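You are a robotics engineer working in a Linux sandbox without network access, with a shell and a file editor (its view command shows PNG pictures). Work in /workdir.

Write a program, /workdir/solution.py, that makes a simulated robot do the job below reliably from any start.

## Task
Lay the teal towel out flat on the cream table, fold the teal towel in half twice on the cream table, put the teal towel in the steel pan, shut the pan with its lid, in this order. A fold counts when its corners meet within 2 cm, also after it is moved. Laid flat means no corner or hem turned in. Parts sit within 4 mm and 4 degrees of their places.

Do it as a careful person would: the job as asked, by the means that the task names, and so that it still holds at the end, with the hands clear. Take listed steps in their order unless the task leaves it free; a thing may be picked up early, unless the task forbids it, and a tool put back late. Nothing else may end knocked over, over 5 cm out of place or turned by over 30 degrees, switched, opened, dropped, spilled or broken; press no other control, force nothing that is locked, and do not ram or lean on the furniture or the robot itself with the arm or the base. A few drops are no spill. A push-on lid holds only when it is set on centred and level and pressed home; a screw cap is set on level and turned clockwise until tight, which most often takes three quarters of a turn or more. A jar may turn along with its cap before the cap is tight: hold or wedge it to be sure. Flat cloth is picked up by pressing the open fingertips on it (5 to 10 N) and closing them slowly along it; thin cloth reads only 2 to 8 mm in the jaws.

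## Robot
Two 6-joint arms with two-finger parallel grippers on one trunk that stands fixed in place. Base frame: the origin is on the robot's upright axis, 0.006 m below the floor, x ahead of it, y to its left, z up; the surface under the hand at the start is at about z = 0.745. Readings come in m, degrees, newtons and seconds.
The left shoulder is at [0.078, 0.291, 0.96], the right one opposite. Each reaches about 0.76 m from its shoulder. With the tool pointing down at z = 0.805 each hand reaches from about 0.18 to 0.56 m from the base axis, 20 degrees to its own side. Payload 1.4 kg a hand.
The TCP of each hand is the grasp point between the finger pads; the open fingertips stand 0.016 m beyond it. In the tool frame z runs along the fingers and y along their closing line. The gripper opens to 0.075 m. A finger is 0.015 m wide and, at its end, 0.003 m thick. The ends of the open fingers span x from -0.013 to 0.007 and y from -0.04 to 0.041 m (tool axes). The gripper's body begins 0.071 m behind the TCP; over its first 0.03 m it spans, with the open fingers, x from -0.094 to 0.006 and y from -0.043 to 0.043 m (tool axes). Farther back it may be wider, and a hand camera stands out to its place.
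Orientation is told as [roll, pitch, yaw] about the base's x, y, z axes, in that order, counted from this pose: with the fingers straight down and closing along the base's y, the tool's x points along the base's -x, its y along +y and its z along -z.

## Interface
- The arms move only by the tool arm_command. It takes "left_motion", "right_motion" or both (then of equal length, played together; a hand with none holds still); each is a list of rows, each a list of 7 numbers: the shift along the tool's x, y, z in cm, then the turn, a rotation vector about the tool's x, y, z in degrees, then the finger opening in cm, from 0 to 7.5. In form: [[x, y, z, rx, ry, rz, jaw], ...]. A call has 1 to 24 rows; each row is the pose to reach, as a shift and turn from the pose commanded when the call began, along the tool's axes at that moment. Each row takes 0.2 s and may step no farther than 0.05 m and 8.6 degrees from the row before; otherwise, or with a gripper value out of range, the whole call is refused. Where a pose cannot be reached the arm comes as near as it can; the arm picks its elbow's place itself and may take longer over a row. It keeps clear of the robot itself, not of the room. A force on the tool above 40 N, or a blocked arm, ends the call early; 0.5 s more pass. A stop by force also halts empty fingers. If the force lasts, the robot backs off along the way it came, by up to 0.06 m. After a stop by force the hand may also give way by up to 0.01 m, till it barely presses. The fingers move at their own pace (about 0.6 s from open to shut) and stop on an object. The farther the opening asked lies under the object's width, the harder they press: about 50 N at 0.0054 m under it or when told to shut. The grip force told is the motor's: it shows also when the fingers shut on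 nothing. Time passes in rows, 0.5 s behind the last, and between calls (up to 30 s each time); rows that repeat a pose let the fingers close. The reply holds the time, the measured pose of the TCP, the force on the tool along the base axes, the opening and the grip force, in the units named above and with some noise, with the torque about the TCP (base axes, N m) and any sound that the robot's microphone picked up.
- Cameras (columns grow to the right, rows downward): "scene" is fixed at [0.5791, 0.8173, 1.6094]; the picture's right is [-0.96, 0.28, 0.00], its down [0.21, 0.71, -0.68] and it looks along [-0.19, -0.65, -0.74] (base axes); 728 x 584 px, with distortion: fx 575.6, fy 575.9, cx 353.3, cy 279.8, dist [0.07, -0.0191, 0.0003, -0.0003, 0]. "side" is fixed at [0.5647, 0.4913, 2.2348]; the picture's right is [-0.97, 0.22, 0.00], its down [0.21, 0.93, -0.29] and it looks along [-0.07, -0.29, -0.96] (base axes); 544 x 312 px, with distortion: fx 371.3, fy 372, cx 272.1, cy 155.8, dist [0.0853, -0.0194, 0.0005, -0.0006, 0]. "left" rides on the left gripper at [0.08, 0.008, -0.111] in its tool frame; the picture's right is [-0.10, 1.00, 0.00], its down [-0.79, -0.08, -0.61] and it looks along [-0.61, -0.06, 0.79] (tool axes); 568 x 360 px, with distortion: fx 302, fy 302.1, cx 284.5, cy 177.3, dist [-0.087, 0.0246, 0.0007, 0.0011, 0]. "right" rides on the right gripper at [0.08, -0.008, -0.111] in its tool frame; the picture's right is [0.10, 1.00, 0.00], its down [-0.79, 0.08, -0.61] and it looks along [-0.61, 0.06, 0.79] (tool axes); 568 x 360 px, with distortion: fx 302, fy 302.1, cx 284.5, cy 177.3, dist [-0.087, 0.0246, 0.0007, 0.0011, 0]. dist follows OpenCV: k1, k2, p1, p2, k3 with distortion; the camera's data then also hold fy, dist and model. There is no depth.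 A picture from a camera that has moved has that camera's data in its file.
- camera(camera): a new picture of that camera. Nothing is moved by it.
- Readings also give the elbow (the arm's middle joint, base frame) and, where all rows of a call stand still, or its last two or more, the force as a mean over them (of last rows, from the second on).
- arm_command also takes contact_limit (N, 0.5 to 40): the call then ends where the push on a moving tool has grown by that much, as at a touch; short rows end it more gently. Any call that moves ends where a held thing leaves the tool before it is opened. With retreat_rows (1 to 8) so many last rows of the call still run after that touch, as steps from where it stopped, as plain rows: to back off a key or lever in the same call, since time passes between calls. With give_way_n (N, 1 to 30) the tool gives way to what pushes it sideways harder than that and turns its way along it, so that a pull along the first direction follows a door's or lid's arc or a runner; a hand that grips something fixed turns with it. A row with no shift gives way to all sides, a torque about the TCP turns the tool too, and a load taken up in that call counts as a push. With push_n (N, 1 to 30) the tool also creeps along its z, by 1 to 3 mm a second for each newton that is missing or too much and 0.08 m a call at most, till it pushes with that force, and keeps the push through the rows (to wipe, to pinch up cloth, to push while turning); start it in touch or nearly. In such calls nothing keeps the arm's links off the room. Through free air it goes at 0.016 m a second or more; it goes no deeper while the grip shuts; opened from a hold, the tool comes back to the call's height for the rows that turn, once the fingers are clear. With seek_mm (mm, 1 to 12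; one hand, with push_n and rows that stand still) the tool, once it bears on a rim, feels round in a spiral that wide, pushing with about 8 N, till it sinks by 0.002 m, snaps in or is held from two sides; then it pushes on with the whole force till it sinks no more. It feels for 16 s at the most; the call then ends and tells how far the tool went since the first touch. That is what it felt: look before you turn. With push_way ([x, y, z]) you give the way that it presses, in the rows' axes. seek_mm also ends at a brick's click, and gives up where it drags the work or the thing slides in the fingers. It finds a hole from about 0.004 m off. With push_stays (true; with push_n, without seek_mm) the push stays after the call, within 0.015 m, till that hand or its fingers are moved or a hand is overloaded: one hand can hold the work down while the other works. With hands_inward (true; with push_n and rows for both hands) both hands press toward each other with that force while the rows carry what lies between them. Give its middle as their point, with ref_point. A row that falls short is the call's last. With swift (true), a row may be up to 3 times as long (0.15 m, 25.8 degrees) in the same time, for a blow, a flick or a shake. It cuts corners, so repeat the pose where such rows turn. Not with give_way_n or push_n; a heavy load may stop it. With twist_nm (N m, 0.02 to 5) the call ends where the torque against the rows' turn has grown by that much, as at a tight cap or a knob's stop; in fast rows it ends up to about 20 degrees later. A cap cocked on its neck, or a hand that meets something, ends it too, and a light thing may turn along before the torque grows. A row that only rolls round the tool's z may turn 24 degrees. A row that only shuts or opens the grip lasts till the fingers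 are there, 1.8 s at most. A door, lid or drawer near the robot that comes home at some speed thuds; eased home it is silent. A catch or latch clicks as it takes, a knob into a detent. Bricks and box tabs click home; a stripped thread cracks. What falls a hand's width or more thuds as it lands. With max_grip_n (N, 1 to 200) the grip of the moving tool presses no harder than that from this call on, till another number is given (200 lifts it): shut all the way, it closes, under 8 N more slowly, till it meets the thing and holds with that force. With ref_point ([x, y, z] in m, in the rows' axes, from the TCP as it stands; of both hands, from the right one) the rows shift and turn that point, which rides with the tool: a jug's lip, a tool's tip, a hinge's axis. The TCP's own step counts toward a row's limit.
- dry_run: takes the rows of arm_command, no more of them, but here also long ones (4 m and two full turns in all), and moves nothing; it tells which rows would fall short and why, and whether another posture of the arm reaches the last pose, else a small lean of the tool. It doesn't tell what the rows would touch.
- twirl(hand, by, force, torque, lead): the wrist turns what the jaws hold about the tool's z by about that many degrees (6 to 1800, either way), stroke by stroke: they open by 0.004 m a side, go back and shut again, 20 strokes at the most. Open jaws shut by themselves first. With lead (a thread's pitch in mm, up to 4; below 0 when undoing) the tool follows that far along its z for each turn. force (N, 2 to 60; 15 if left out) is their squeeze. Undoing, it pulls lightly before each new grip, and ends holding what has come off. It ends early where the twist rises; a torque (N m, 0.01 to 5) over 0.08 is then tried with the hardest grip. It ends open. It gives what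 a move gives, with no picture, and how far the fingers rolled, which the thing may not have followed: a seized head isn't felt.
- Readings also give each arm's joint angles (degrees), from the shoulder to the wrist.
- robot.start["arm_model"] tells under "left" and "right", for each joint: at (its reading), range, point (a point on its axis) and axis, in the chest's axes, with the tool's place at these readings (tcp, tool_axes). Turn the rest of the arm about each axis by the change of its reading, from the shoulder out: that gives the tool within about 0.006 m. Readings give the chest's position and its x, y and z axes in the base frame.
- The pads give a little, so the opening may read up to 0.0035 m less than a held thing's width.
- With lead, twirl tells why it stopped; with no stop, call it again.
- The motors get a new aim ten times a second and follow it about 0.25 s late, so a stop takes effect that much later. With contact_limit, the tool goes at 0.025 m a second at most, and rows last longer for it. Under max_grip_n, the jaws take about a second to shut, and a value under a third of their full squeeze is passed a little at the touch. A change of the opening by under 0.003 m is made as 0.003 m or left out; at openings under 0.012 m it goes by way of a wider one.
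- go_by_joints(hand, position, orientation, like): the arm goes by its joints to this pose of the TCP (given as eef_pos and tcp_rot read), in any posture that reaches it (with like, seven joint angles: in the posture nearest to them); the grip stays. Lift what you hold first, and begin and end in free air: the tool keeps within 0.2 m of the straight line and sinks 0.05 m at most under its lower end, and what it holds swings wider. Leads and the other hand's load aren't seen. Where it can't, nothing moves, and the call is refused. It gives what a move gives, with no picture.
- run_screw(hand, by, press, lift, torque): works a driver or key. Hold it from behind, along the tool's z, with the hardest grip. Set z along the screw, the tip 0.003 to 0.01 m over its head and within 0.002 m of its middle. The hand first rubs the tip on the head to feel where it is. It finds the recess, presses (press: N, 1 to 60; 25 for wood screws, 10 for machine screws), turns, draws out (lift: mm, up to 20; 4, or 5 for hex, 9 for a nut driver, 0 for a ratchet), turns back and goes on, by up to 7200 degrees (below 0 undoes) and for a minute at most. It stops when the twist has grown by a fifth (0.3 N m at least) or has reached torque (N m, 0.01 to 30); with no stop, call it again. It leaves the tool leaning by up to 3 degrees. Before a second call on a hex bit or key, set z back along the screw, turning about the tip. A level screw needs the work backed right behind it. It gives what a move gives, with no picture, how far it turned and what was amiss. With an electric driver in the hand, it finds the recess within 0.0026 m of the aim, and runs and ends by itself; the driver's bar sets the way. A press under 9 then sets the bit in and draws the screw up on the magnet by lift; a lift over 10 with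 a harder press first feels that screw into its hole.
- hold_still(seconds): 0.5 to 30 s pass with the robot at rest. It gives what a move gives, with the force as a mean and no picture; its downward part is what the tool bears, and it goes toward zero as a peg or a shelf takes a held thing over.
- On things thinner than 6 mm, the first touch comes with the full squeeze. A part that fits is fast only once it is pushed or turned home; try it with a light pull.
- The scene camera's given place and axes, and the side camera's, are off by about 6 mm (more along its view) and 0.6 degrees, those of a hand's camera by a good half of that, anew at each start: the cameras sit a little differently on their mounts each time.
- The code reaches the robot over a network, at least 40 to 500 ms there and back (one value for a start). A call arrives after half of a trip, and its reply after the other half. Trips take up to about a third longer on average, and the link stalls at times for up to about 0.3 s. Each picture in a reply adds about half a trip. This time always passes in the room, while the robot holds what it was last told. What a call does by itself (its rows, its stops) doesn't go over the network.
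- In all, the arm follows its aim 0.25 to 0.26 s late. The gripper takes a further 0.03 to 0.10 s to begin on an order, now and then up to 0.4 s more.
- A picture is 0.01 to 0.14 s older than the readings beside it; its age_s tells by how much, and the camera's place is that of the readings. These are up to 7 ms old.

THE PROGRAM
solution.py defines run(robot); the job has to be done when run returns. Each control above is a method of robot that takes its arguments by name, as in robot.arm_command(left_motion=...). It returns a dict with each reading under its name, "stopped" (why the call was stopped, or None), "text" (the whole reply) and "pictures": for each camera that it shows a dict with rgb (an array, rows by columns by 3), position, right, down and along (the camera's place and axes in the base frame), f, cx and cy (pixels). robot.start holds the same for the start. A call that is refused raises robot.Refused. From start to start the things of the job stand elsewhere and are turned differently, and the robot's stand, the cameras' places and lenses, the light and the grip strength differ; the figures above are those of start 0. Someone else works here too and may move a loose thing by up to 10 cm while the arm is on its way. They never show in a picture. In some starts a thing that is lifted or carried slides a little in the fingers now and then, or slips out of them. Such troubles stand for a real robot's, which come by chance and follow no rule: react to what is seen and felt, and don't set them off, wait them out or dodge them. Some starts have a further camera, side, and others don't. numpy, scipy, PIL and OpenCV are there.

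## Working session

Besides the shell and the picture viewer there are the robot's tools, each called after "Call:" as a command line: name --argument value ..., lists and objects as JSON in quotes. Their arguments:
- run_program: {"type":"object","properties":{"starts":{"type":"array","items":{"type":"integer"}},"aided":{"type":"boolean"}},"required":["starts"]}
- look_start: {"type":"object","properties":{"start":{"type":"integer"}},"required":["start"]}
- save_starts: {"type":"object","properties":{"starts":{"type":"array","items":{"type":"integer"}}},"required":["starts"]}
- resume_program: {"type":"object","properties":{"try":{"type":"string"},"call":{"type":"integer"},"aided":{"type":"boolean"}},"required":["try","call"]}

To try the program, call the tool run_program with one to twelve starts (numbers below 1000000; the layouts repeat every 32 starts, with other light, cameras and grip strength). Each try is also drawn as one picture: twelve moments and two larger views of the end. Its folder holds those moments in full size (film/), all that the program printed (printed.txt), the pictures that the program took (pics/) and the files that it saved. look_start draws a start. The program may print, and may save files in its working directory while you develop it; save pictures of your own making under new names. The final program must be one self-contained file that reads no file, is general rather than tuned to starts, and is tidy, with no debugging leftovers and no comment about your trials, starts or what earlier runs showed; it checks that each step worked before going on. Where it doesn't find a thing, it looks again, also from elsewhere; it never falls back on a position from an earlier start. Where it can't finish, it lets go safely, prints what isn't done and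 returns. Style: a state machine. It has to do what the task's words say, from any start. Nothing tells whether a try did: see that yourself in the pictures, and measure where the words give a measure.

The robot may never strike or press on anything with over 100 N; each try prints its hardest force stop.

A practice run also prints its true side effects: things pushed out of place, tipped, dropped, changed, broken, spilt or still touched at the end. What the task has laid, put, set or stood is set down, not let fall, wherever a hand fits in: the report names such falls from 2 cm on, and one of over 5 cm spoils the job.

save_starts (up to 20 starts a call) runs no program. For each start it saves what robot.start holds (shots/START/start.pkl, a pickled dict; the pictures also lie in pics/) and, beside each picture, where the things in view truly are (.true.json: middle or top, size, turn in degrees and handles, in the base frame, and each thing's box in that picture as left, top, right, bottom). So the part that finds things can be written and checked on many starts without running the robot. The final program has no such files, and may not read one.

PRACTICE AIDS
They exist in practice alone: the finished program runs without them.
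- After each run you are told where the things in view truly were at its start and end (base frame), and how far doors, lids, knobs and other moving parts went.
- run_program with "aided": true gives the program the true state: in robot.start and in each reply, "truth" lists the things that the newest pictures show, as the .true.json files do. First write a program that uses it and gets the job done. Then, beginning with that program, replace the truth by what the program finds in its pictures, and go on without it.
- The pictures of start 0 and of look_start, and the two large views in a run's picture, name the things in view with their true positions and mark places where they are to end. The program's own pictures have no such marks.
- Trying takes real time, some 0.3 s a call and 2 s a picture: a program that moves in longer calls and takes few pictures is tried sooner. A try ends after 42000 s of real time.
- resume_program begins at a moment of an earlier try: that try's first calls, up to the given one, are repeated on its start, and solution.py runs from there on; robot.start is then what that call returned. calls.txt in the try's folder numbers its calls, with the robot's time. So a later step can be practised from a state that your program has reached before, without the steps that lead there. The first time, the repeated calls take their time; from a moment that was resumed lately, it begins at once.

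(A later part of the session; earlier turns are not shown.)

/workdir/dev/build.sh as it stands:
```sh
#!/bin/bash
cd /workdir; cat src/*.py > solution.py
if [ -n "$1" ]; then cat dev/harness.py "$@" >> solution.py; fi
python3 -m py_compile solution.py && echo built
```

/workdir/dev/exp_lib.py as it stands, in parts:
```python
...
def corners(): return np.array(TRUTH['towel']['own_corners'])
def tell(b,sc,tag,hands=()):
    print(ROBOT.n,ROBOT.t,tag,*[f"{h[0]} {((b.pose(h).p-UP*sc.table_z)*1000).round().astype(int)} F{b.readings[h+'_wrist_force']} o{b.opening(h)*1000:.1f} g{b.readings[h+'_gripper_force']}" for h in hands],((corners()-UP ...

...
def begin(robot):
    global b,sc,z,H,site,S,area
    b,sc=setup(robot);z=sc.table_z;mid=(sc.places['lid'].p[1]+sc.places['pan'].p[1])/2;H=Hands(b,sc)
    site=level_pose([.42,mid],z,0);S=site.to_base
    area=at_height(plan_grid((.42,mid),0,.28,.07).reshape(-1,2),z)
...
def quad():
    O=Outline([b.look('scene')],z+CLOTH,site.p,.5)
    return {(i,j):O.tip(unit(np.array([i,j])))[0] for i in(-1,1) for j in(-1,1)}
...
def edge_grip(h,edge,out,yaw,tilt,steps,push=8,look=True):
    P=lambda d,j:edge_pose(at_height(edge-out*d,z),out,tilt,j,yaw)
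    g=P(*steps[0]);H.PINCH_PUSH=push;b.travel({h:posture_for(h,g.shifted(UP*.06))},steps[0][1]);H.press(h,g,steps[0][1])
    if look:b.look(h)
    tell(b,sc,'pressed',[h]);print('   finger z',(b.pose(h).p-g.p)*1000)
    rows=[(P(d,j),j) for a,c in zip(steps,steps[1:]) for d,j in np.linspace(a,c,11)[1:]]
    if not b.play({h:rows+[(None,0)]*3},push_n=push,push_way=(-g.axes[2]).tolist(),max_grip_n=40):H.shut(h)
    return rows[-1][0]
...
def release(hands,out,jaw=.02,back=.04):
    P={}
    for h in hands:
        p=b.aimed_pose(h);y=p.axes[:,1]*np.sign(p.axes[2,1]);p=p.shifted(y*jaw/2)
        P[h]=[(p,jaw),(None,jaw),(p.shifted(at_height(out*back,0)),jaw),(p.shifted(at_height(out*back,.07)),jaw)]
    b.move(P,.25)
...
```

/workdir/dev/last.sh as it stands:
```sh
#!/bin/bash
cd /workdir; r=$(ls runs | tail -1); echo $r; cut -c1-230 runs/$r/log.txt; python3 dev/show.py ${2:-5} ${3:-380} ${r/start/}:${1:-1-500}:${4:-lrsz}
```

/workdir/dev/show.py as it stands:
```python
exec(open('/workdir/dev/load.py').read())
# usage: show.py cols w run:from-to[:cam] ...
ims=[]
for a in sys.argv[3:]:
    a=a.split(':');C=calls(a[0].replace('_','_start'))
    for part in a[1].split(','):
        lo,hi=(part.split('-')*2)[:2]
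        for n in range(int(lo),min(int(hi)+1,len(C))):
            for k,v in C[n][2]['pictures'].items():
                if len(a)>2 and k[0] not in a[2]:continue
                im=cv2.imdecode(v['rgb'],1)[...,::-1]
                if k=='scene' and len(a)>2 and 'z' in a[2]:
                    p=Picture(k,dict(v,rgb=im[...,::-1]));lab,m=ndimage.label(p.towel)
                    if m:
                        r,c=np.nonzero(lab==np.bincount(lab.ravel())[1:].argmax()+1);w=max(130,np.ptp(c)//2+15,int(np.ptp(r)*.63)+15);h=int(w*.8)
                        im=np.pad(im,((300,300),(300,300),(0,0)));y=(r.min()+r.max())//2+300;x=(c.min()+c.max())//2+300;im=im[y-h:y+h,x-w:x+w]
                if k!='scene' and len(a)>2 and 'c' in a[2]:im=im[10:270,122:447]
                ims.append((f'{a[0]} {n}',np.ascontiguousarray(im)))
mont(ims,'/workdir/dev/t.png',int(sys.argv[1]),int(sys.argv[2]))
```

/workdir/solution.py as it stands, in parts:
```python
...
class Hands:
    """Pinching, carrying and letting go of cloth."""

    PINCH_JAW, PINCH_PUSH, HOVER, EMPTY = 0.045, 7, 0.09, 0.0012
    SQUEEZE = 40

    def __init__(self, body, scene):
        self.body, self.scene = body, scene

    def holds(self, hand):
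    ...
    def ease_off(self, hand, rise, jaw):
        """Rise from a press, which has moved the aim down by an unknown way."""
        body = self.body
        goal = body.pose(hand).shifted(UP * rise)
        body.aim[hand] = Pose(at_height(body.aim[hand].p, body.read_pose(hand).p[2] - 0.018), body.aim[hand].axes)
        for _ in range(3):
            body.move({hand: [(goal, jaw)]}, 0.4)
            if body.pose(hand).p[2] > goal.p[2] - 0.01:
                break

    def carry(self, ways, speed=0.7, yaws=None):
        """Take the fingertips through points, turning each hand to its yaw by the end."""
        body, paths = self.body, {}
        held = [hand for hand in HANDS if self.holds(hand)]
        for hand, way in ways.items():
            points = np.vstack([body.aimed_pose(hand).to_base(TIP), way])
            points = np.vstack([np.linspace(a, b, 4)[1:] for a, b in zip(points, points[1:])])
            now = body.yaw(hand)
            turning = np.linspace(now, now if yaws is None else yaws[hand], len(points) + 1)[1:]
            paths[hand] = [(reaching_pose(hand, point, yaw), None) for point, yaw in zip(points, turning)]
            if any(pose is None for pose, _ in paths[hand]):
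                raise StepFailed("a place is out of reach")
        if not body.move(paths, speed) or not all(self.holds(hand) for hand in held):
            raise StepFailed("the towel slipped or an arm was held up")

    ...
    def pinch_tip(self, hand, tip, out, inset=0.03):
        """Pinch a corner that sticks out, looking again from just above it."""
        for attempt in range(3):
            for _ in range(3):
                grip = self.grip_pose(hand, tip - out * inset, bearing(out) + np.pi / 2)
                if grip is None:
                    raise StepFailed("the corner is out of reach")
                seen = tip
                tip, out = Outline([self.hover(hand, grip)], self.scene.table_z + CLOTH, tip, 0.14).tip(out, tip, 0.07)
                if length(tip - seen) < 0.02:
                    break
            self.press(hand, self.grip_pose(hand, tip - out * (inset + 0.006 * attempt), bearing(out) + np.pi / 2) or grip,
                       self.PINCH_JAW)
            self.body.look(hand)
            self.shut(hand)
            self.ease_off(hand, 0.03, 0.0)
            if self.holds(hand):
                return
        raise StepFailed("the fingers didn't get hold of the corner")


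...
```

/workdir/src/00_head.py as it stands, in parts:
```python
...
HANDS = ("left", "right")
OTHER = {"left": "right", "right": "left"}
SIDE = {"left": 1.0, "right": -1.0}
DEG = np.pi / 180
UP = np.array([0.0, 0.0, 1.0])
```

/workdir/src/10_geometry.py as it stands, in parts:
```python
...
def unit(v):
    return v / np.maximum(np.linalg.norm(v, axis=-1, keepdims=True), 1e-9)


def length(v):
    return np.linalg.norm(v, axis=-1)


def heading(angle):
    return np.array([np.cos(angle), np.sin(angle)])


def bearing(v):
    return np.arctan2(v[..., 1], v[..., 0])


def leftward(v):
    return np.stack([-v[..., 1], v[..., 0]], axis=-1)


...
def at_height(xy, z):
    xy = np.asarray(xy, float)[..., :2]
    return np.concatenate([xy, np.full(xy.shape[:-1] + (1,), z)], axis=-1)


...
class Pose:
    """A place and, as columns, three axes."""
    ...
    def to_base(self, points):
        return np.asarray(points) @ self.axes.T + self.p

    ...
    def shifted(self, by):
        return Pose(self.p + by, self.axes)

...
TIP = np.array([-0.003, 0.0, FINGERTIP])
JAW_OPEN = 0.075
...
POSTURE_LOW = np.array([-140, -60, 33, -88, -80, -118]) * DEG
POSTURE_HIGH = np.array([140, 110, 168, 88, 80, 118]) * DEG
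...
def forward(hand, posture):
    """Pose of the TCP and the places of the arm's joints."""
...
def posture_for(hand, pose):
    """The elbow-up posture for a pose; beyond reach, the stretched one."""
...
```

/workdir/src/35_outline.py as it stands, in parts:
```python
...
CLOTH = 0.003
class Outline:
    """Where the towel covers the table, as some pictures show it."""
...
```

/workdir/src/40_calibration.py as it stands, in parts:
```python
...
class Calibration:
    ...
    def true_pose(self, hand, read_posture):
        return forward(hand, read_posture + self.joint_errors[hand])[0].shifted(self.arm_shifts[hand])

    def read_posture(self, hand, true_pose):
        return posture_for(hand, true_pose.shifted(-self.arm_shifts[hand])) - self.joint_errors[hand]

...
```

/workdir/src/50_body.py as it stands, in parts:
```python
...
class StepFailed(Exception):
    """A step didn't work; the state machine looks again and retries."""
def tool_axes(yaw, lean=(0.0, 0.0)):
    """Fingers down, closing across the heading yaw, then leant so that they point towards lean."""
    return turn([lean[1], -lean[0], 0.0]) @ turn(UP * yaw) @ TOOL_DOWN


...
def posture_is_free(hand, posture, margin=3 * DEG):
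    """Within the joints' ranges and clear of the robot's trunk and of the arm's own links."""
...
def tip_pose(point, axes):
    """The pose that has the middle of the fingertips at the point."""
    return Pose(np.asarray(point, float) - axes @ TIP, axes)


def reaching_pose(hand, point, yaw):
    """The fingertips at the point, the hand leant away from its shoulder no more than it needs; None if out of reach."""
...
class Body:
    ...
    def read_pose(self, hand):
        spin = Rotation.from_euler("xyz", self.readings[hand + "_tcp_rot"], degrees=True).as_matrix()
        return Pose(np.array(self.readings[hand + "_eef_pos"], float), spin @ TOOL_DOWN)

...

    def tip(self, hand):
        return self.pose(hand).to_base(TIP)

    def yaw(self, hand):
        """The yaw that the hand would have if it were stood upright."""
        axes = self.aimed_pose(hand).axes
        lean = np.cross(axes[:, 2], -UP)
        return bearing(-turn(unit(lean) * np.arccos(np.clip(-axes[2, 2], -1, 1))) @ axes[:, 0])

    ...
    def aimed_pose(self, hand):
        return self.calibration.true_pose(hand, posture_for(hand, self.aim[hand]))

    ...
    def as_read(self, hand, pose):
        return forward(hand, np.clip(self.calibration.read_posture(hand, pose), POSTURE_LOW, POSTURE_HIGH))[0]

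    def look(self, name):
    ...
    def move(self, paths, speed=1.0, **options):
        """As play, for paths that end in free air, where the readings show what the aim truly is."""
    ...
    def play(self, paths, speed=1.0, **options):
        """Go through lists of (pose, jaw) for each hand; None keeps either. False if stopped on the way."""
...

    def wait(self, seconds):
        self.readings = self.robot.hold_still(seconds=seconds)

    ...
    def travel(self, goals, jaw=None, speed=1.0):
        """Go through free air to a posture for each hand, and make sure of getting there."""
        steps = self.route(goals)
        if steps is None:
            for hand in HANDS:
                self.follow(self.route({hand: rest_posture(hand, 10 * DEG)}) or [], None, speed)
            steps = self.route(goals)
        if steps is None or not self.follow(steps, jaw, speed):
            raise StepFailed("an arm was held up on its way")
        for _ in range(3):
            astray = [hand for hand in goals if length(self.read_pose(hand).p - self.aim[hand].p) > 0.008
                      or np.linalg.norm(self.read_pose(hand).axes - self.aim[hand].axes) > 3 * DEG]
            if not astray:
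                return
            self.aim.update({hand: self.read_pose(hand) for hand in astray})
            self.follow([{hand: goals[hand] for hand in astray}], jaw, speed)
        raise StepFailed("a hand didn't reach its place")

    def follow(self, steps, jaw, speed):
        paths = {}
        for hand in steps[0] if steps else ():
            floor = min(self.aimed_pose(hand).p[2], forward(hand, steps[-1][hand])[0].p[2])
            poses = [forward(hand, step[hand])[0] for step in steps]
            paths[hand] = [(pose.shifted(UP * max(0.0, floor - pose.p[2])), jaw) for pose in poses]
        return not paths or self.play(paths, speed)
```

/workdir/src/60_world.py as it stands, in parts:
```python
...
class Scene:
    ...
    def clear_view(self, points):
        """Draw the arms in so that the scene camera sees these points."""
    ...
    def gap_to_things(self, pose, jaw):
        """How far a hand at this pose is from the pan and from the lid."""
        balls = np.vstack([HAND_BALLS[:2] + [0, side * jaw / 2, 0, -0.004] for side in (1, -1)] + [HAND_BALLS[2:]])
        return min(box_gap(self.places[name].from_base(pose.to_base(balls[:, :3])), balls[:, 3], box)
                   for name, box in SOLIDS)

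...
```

View /workdir/dev/t.png

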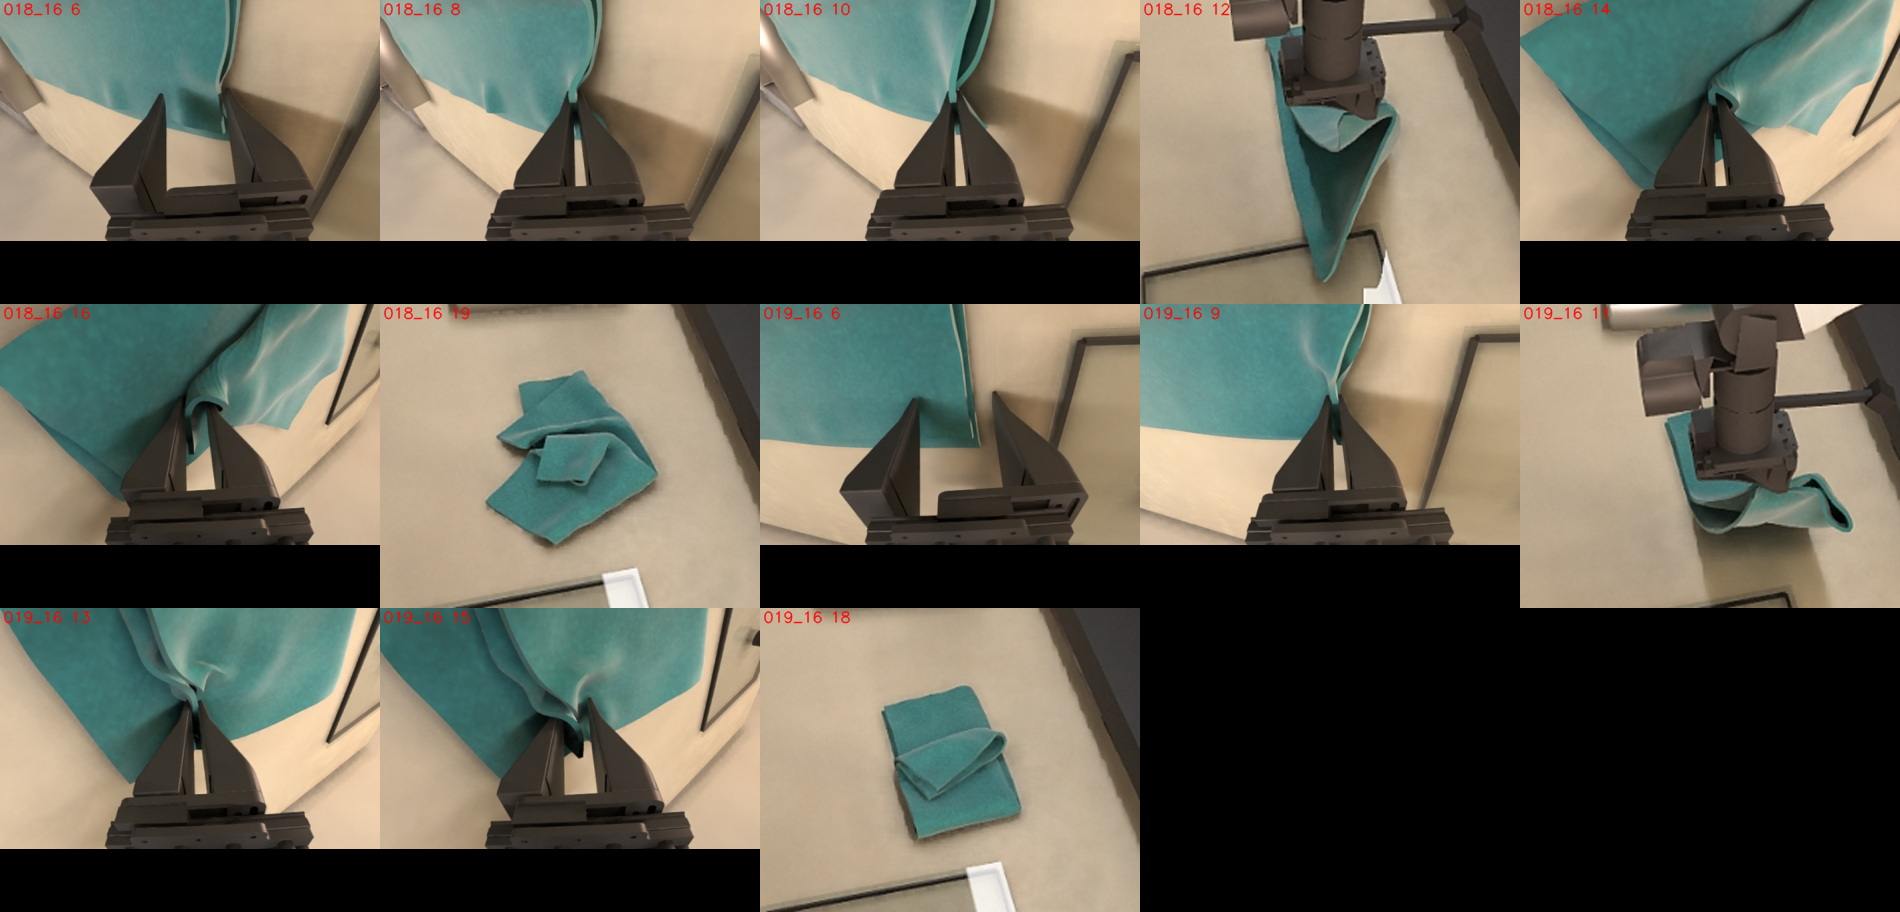

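```bash
cd /workdir && python3 - <<'E'
s=open('src/50_body.py').read()
s=s.replace('''        return forward(hand, np.clip(self.calibration.read_posture(hand, pose), POSTURE_LOW, POSTURE_HIGH))[0]
''','''        posture = np.clip(self.calibration.read_posture(hand, pose), POSTURE_LOW, POSTURE_HIGH)
        if length(self.calibration.true_pose(hand, posture).p - pose.p) > 0.02:
            raise StepFailed("a place is out of reach")
        return forward(hand, posture)[0]
''')
s=s.replace('''    def wait(self, seconds):''','''    def sink(self, hand, pose, jaw, heights=(0.03, 0.018, 0.008, 0.0), **options):
        """Come down to a pose step by step, each step making up for what the last one missed sideways."""
        offset = np.zeros(3)
        for index, height in enumerate(heights):
            if not self.play({hand: [(pose.shifted(offset + UP * height), jaw)]}, 0.25 if index else 0.7, **options):
                raise StepFailed("a hand was held up on its way down")
            offset = np.clip(offset + 0.8 * at_height(pose.p - self.pose(hand).p, 0.0), -0.012, 0.012)

    def wait(self, seconds):''')
s=s.replace("        return not paths or self.play(paths, speed)","        return not paths or self.move(paths, speed)")
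s=s.replace('''            astray = [hand for hand in goals if length(self.read_pose(hand).p - self.aim[hand].p) > 0.008
                      or np.linalg.norm(self.read_pose(hand).axes - self.aim[hand].axes) > 3 * DEG]
            if not astray:
                return
            self.aim.update({hand: self.read_pose(hand) for hand in astray})
''','''            astray = [hand for hand in goals if length(self.pose(hand).p - forward(hand, goals[hand])[0].p) > 0.012]
            if not astray:
                return
''')
open('src/50_body.py','w').write(s)
s=open('src/35_outline.py').read()
s=s[:s.index('    def tip(')]+'''    def corner(self, out, near=None, radius=0.06):
        """The point that sticks out farthest that way."""
        cells = self.cells if near is None else self.cells[length(self.cells - near[:2]) < radius]
        if len(cells) < 40:
            raise StepFailed("the towel isn't where it was expected")
        reach = cells @ unit(out)
        return cells[reach > reach.max() - 0.003].mean(axis=0) + 0.002 * unit(out)

    def tip(self, out, near=None, radius=0.07):
        """A corner, and the way in which it points."""
        for _ in range(2):
            near, radius = self.corner(out, near, radius), 0.045
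            out = unit(near - self.cells[length(self.cells - near) < radius].mean(axis=0))
        return near, out

    def edge(self, out, near):
        """Where the towel ends, going that way through a point."""
        aside, ahead = ((self.cells - near) @ np.column_stack([leftward(out), out])).T
        ahead = ahead[(np.abs(aside) < 0.01) & (np.abs(ahead) < 0.06)]
        if len(ahead) < 20:
            raise StepFailed("the towel isn't where it was expected")
        return near + out * np.sort(ahead)[-5]
'''
open('src/35_outline.py','w').write(s)
E
cat > src/70_cloth.py <<'E'


# ---------------------------------------------------------------- handling cloth

def finger_pose(point, axes, out, jaw):
    """The pose that has the tip of the finger on the side out at the point."""
    return tip_pose(point, axes).shifted(-axes[:, 1] * np.sign(axes[:2, 1] @ out) * (jaw / 2 + 0.003))


def refined(points, count=3):
    """A line through these points, in finer steps and without its first point."""
    return np.vstack([np.linspace(a, b, count + 1)[1:] for a, b in zip(points, points[1:])])


class Hands:
    """Pinching, carrying and letting go of cloth."""

    PINCH_JAW, HOVER, EMPTY = 0.045, 0.09, 0.0012
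    PUSH, SQUEEZE = 8, 40

    def __init__(self, body, scene):
        self.body, self.scene = body, scene

    def holds(self, hand):
        return self.body.jaw[hand] < self.EMPTY < self.body.opening(hand)

    def fits(self, hand, pose, jaw):
        return (all(posture_is_free(hand, posture_for(hand, pose.shifted(UP * rise))) for rise in (-0.015, 0.04))
                and self.scene.gap_to_things(pose, jaw) > 0.006)

    def grip_pose(self, hand, spot, yaw, freedom=90):
        """A pose with both fingertips on the spot, as near to that yaw, or else to its opposite, as can be."""
        point = at_height(spot, self.scene.table_z)
        options = itertools.product((0, 180), range(-freedom, freedom + 1, 15), range(-32, 33, 4))
        for flip, swerve, tilt in sorted(options, key=lambda o: 0.1 * o[0] + abs(o[1]) + 2.5 * abs(o[2])):
            turned = yaw + (flip + swerve) * DEG
            pose = tip_pose(point, tool_axes(turned, tilt * DEG * heading(turned)))
            if self.fits(hand, pose, self.PINCH_JAW):
                return pose
        raise StepFailed("a part of the towel is out of reach")

    def hover(self, hand, grip):
        """Bring the open hand over a grip, and see the towel from there."""
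        pose = grip.shifted(UP * self.HOVER)
        if not posture_is_free(hand, posture_for(hand, pose)):
            pose = reaching_pose(hand, pose.to_base(TIP), bearing(-grip.axes[:, 0])) or pose
        self.body.travel({hand: posture_for(hand, pose)}, JAW_OPEN)
        return self.glance(hand)

    def glance(self, hand, height=CLOTH):
        return Outline([self.body.look(hand)], self.scene.table_z + height, self.body.tip(hand), 0.3)

    def press(self, hand, grip, jaw, ways=None):
        """Press the open fingertips on the table, shut them slowly, and rise a little."""
        body = self.body
        push = {"push_n": self.PUSH, "push_way": (-grip.axes[2]).tolist(), "max_grip_n": self.SQUEEZE}
        body.sink(hand, grip, jaw)
        body.play({hand: [(None, jaw)] * 4}, **push)
        start = body.aimed_pose(hand)
        rows = [(None if ways is None else start.shifted(share * ways), (1 - share) * jaw) for share in np.arange(1, 9) / 8]
        for _ in range(3):
            if body.play({hand: rows}, **push):
                break
            rows = [(None, body.opening(hand) / 2), (None, 0.0), (None, 0.0)]
        self.ease_off(hand, grip.p[2] + 0.025)
        return self.holds(hand)

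    def ease_off(self, hand, z):
        """Rise from a press, which has moved the aim down by an unknown way."""
        body = self.body
        goal = Pose(at_height(body.pose(hand).p, z), body.aimed_pose(hand).axes)
        body.aim[hand] = Pose(at_height(body.aim[hand].p, body.read_pose(hand).p[2] - 0.015), body.aim[hand].axes)
        for _ in range(3):
            body.move({hand: [(goal, 0.0)]}, 0.4)
            if body.pose(hand).p[2] > z - 0.008:
                break

    def carry(self, ways, speed=0.7, yaws=None):
        """Take the fingertips through points, turning each hand to its yaw by the end."""
        body, paths = self.body, {}
        for hand, way in ways.items():
            points = refined(np.vstack([body.aimed_pose(hand).to_base(TIP), way]))
            now = body.yaw(hand)
            turning = np.linspace(now, now if yaws is None else yaws[hand], len(points) + 1)[1:]
            paths[hand] = [reaching_pose(hand, point, yaw) for point, yaw in zip(points, turning)]
            if any(pose is None for pose in paths[hand]):
                raise StepFailed("a place is out of reach")
        self.guide(paths, speed)

    def guide(self, paths, speed):
        """Go through poses without losing what is held."""
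        held = [hand for hand in HANDS if self.holds(hand)]
        done = self.body.move({hand: [(pose, None) for pose in paths[hand]] for hand in paths}, speed)
        if not done or not all(self.holds(hand) for hand in held):
            raise StepFailed("something slipped, or an arm was held up")

    def tighten(self, most):
        """Part the hands until the towel between them holds them back; gives the span aimed at."""
        body = self.body
        while True:
            aimed = body.aimed_pose("left").to_base(TIP) - body.aimed_pose("right").to_base(TIP)
            if length(aimed) > min(most, length(body.tip("left") - body.tip("right")) + 0.016):
                return length(aimed)
            if not body.play({hand: [(body.aimed_pose(hand).shifted(SIDE[hand] * 0.005 * unit(aimed)), None)] for hand in HANDS}):
                raise StepFailed("the towel slipped")

    def let_go(self, aways, jaw=0.05):
        """Open these hands and take each away by its shift."""
        body = self.body
        body.move({hand: [(None, jaw / 2), (None, jaw), (body.aimed_pose(hand).shifted(away / 3), jaw)]
                   for hand, away in aways.items()}, 0.4)
        self.carry({hand: [body.tip(hand) + away * 2 / 3] for hand, away in aways.items()})

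    def put_back(self, hand, jaw):
        """Lower a fresh pinch to the table and spread it out again."""
        pose = self.body.aimed_pose(hand)
        pose = pose.shifted(UP * (self.scene.table_z + 0.002 - pose.to_base(TIP)[2]))
        self.body.play({hand: [(pose, None), (None, jaw / 2), (None, jaw)]}, 0.4)
        self.body.move({hand: [(pose.shifted(UP * 0.04), jaw)]}, 0.4)

    def pinch_tip(self, hand, tip, out):
        """Pinch a corner that sticks out, looking again from just above it."""
        for inset in (0.034, 0.04, 0.03):
            for _ in range(3):
                seen = tip
                tip, out = self.hover(hand, self.grip_pose(hand, tip - out * inset, bearing(-out))).tip(out, tip)
                if length(tip - seen) < 0.02:
                    break
            if self.press(hand, self.grip_pose(hand, tip - out * inset, bearing(-out)), self.PINCH_JAW):
                return
        raise StepFailed("the fingers didn't get hold of a corner")

    def pinch_middle(self, hand, near, far, lead):
        """Pinch the hem between two corners so that the part towards near is longer by lead."""
        along = unit(far - near)
        out = SIDE[hand] * leftward(along)
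        shift = 0.0
        for allowed in (0.005, 0.006, 0.008, 0.011):
            outline = self.hover(hand, self.grip_pose(hand, (near + far) / 2 - 0.015 * out, bearing(-out), 0))
            near, far = outline.corner(out - along, near), outline.corner(out + along, far)
            spot = outline.edge(out, (near + far + along * (lead + shift)) / 2) - 0.017 * out
            if self.press(hand, self.grip_pose(hand, spot, bearing(-out), 0), self.PINCH_JAW):
                outline, tip = self.glance(hand), self.body.tip(hand)[:2]
                miss = length(outline.corner(out - along, near) - tip) - length(outline.corner(out + along, far) - tip) - lead
                print("miss", hand, miss, tip - spot)
                if abs(miss) < allowed:
                    return
                shift -= 0.7 * miss
                self.put_back(hand, self.PINCH_JAW)
        raise StepFailed("the middle of a hem wasn't caught")

    def take_end(self, hand, edge, out, yaw):
        """Close the fingers across an edge, one on the table and one on top, so that all layers are caught."""
        jaw, axes = 0.055, tool_axes(yaw, -12 * DEG * out)
        start, end = (finger_pose(at_height(edge + out * beyond, self.scene.table_z), axes, out, opening)
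                      for beyond, opening in ((0.012, jaw), (-0.016, 0.0)))
        self.press(hand, start, jaw, end.p - start.p)
E
python3 - <<'E'
s=open('/workdir/dev/exp_lib.py').read()
s=s.replace("global b,sc,z,H,site,S,area\n","global b,sc,z,H,site,S,area,mid\n")
s+='''
def fold1(x_open=.26,ymid=None):
    Q=quad()
    for h in HANDS:
        s=int(SIDE[h]);H.pinch_middle(h,Q[-1,s],Q[1,s],-.004);tell(b,sc,'pinched',[h])
    span=length(b.tip('left')-b.tip('right'))
    def both(*steps): return {h:np.array([[x_open+x,(mid if ymid is None else ymid)+SIDE[h]*span/2,z+zz] for x,zz in steps]) for h in HANDS}
    H.carry(both((.12,.12),(.02,.2)),.5,{h:-SIDE[h]*np.pi/2 for h in HANDS});span=H.tighten(.46)-.008;tell(b,sc,'hang',HANDS)
    H.carry(both((-.02,.15),(.02,.1),(.09,.04),(.13,.012)),.4);[b.look(h) for h in HANDS];tell(b,sc,'down',HANDS)
    H.let_go({h:np.array([0,SIDE[h]*.01,.1]) for h in HANDS});[b.look(h) for h in HANDS]
    sc.clear_view(area);Q=quad();tell(b,sc,'laid')
    return Q
def fold2(Q,h='left',tilt=45,drag=.16):
    s=int(SIDE[h]);o=OTHER[h];out=unit(Q[-1,s]-Q[-1,-s]);v=-s*leftward(out);yaw=bearing(v);A=.06
    O=H.hover(h,tip_pose(at_height(Q[-1,s]+v*A,z),tool_axes(yaw)));c=O.corner(out-v,Q[-1,s]);e=O.edge(out,c+v*A);print('corner',c,e)
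    H.take_end(h,e,out,yaw);b.look(h);tell(b,sc,'up',[h])
    def go(steps,speed=.5):
        K=refined(np.array([np.r_[xy,hh,t] for xy,hh,t in steps]));H.guide({h:[tip_pose(at_height(k[:2],z+k[2]),tool_axes(yaw,-out*k[3]*DEG)) for k in K]},speed)
    a=b.tip(h)[:2];top=(a+out*.07,.21,0);go([(a,.025,12),(a+out*.02,.03,12)]);b.look('scene');tell(b,sc,'pulled',[h])
    go([(a+out*.02,.03,12),(a+out*.04,.11,12),top]);b.look('scene');tell(b,sc,'high',[h])
    k=np.argsort(corners()[:,2])[:2];f=corners()[k,:2].mean(0)+v*A+out*.024
    go([top,(f+out*.12,.14,-.4*tilt),(f+out*.04,.07,-.8*tilt),(f+out*.005,.035,-tilt),(f,.02,-tilt)],.4);b.look(h);tell(b,sc,'down',[h]);release([h],-out,.025,.035);b.look(h)
    sc.clear_view(area);Q=quad();tell(b,sc,'laid')
    return Q
'''
open('/workdir/dev/exp_lib.py','w').write(s)
E
cat > dev/exp_c.py <<'E'
@logged
def run(robot):
    begin(robot);fold2(fold1())
E
dev/build.sh dev/state.py dev/exp_lib.py dev/exp_c.py
```

```text
built
```

Call:
resume_program --try "010_start16" --call 160 --aided true

```text
start 16: the program ran to its end; ended at 278 s after 12 calls; force stops 0; side effects: face towel is still touched; picture: runs/020_start16/film.png
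truly, at the start (base frame, m): teal towel middle [0.424, -0.037, 0.768], its own corners [[0.522, -0.009, 0.749], [0.395, -0.115, 0.747], [0.477, -0.102, 0.764], [0.356, 0.097, 0.748]], 25% lying open; cream table top [0.504, -0.022, 0.745], turned -89.0 degrees; steel pan top [0.384, -0.343, 0.749], turned 87.0 degrees; steel pan middle [0.384, -0.343, 0.775], turned 87.0 degrees; clear pan lid middle [0.496, 0.428, 0.765], turned -89.0 degrees
truly, at the end (base frame, m): teal towel middle [0.43, 0.035, 0.749], its own corners [[0.31, 0.267, 0.75], [0.272, -0.174, 0.753], [0.565, -0.193, 0.748], [0.559, 0.254, 0.748]], 95% lying open; cream table top [0.504, -0.022, 0.745], turned -89.0 degrees; steel pan top [0.384, -0.343, 0.749], turned 87.0 degrees; steel pan middle [0.384, -0.343, 0.775], turned 87.0 degrees; clear pan lid middle [0.496, 0.428, 0.765], turned -89.0 degrees
(out - along, near) - tip) - length(outline.corner(out + along, far) - tip) - lead
                  ~~~~~~~~~~~~~~^^^^^^^^^^^^^^^^^^^
  File "solution.py", line 519, in corner
    raise StepFailed("the towel isn't where it was expected")
<run_path>.StepFailed: the towel isn't where it was expected
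```

```bash
cd /workdir; dev/last.sh 3-200 6 320 | grep -v pressed
```

```text
020_start16
Traceback (most recent call last):
  File "solution.py", line 1139, in go
    ROBOT = Logged(robot); fn(ROBOT)
                           ~~^^^^^^^
  File "solution.py", line 1245, in run
    begin(robot);fold2(fold1())
                       ~~~~~^^
  File "solution.py", line 1223, in fold1
    s=int(SIDE[h]);H.pinch_middle(h,Q[-1,s],Q[1,s],-.004);tell(b,sc,'pinched',[h])
                   ~~~~~~~~~~~~~~^^^^^^^^^^^^^^^^^^^^^^^^
  File "solution.py", line 1098, in pinch_middle
    miss = length(outline.corner(out - along, near) - tip) - length(outline.corner(out + along, far) - tip) - lead
                  ~~~~~~~~~~~~~~^^^^^^^^^^^^^^^^^^^
  File "solution.py", line 519, in corner
    raise StepFailed("the towel isn't where it was expected")
<run_path>.StepFailed: the towel isn't where it was expected
real 25 cpu 1
```

View /workdir/dev/t.png

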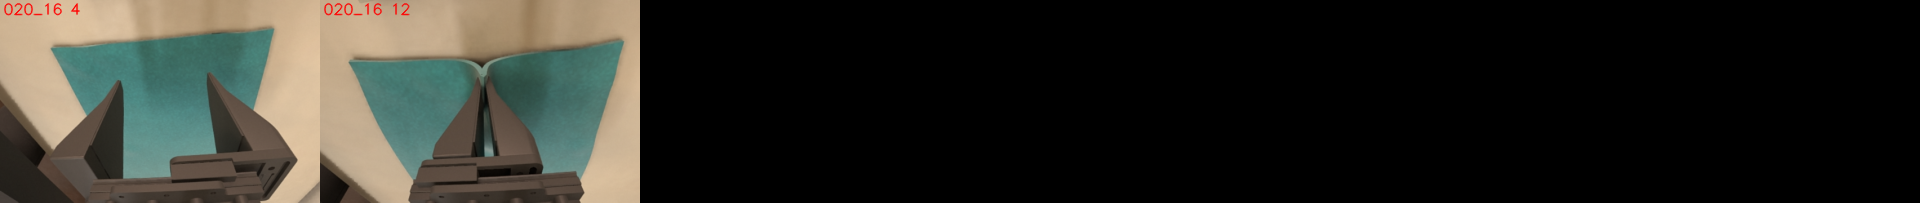

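```bash
cd /workdir && ls && ls src dev runs && wc -l src/*.py && cat dev/build.sh
```

```text
__pycache__
dev
pics
runs
shots
solution.py
src
start0
dev:
base0.py
build.sh
err1.py
err2.py
exp_a.py
exp_b.py
exp_c.py
exp_cal.py
exp_lib.py
harness.py
ik0.py
kin.py
last.sh
load.py
mont.py
obs1.pkl
obs18.pkl
obs22.pkl
obs8.pkl
ov0.png
ov1.png
ov2.png
overview.py
show.py
state.py
state.sh
t.png
t1.py
t2.py
t3.py
t4.py
t5.py
var.py

runs:
003_start1
004_start1
004_start18
004_start22
004_start8
005_start1
005_start14
005_start22
005_start25
005_start26
005_start9
006_start16
006_start26
006_start30
006_start6
007_start16
007_start26
007_start30
007_start6
008_start16
008_start26
008_start27
008_start6
009_start16
009_start26
009_start6
010_start16
011_start16
012_start16
013_start16
014_start16
015_start16
016_start16
017_start16
018_start16
019_start16
020_start16

src:
00_head.py
10_geometry.py
20_camera.py
30_rigid.py
35_outline.py
40_calibration.py
50_body.py
60_world.py
70_cloth.py
   21 src/00_head.py
  182 src/10_geometry.py
  102 src/20_camera.py
  183 src/30_rigid.py
   48 src/35_outline.py
   90 src/40_calibration.py
  206 src/50_body.py
  122 src/60_world.py
  157 src/70_cloth.py
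 1111 total
#!/bin/bash
cd /workdir; cat src/*.py > solution.py
if [ -n "$1" ]; then cat dev/harness.py "$@" >> solution.py; fi
python3 -m py_compile solution.py && echo built
```

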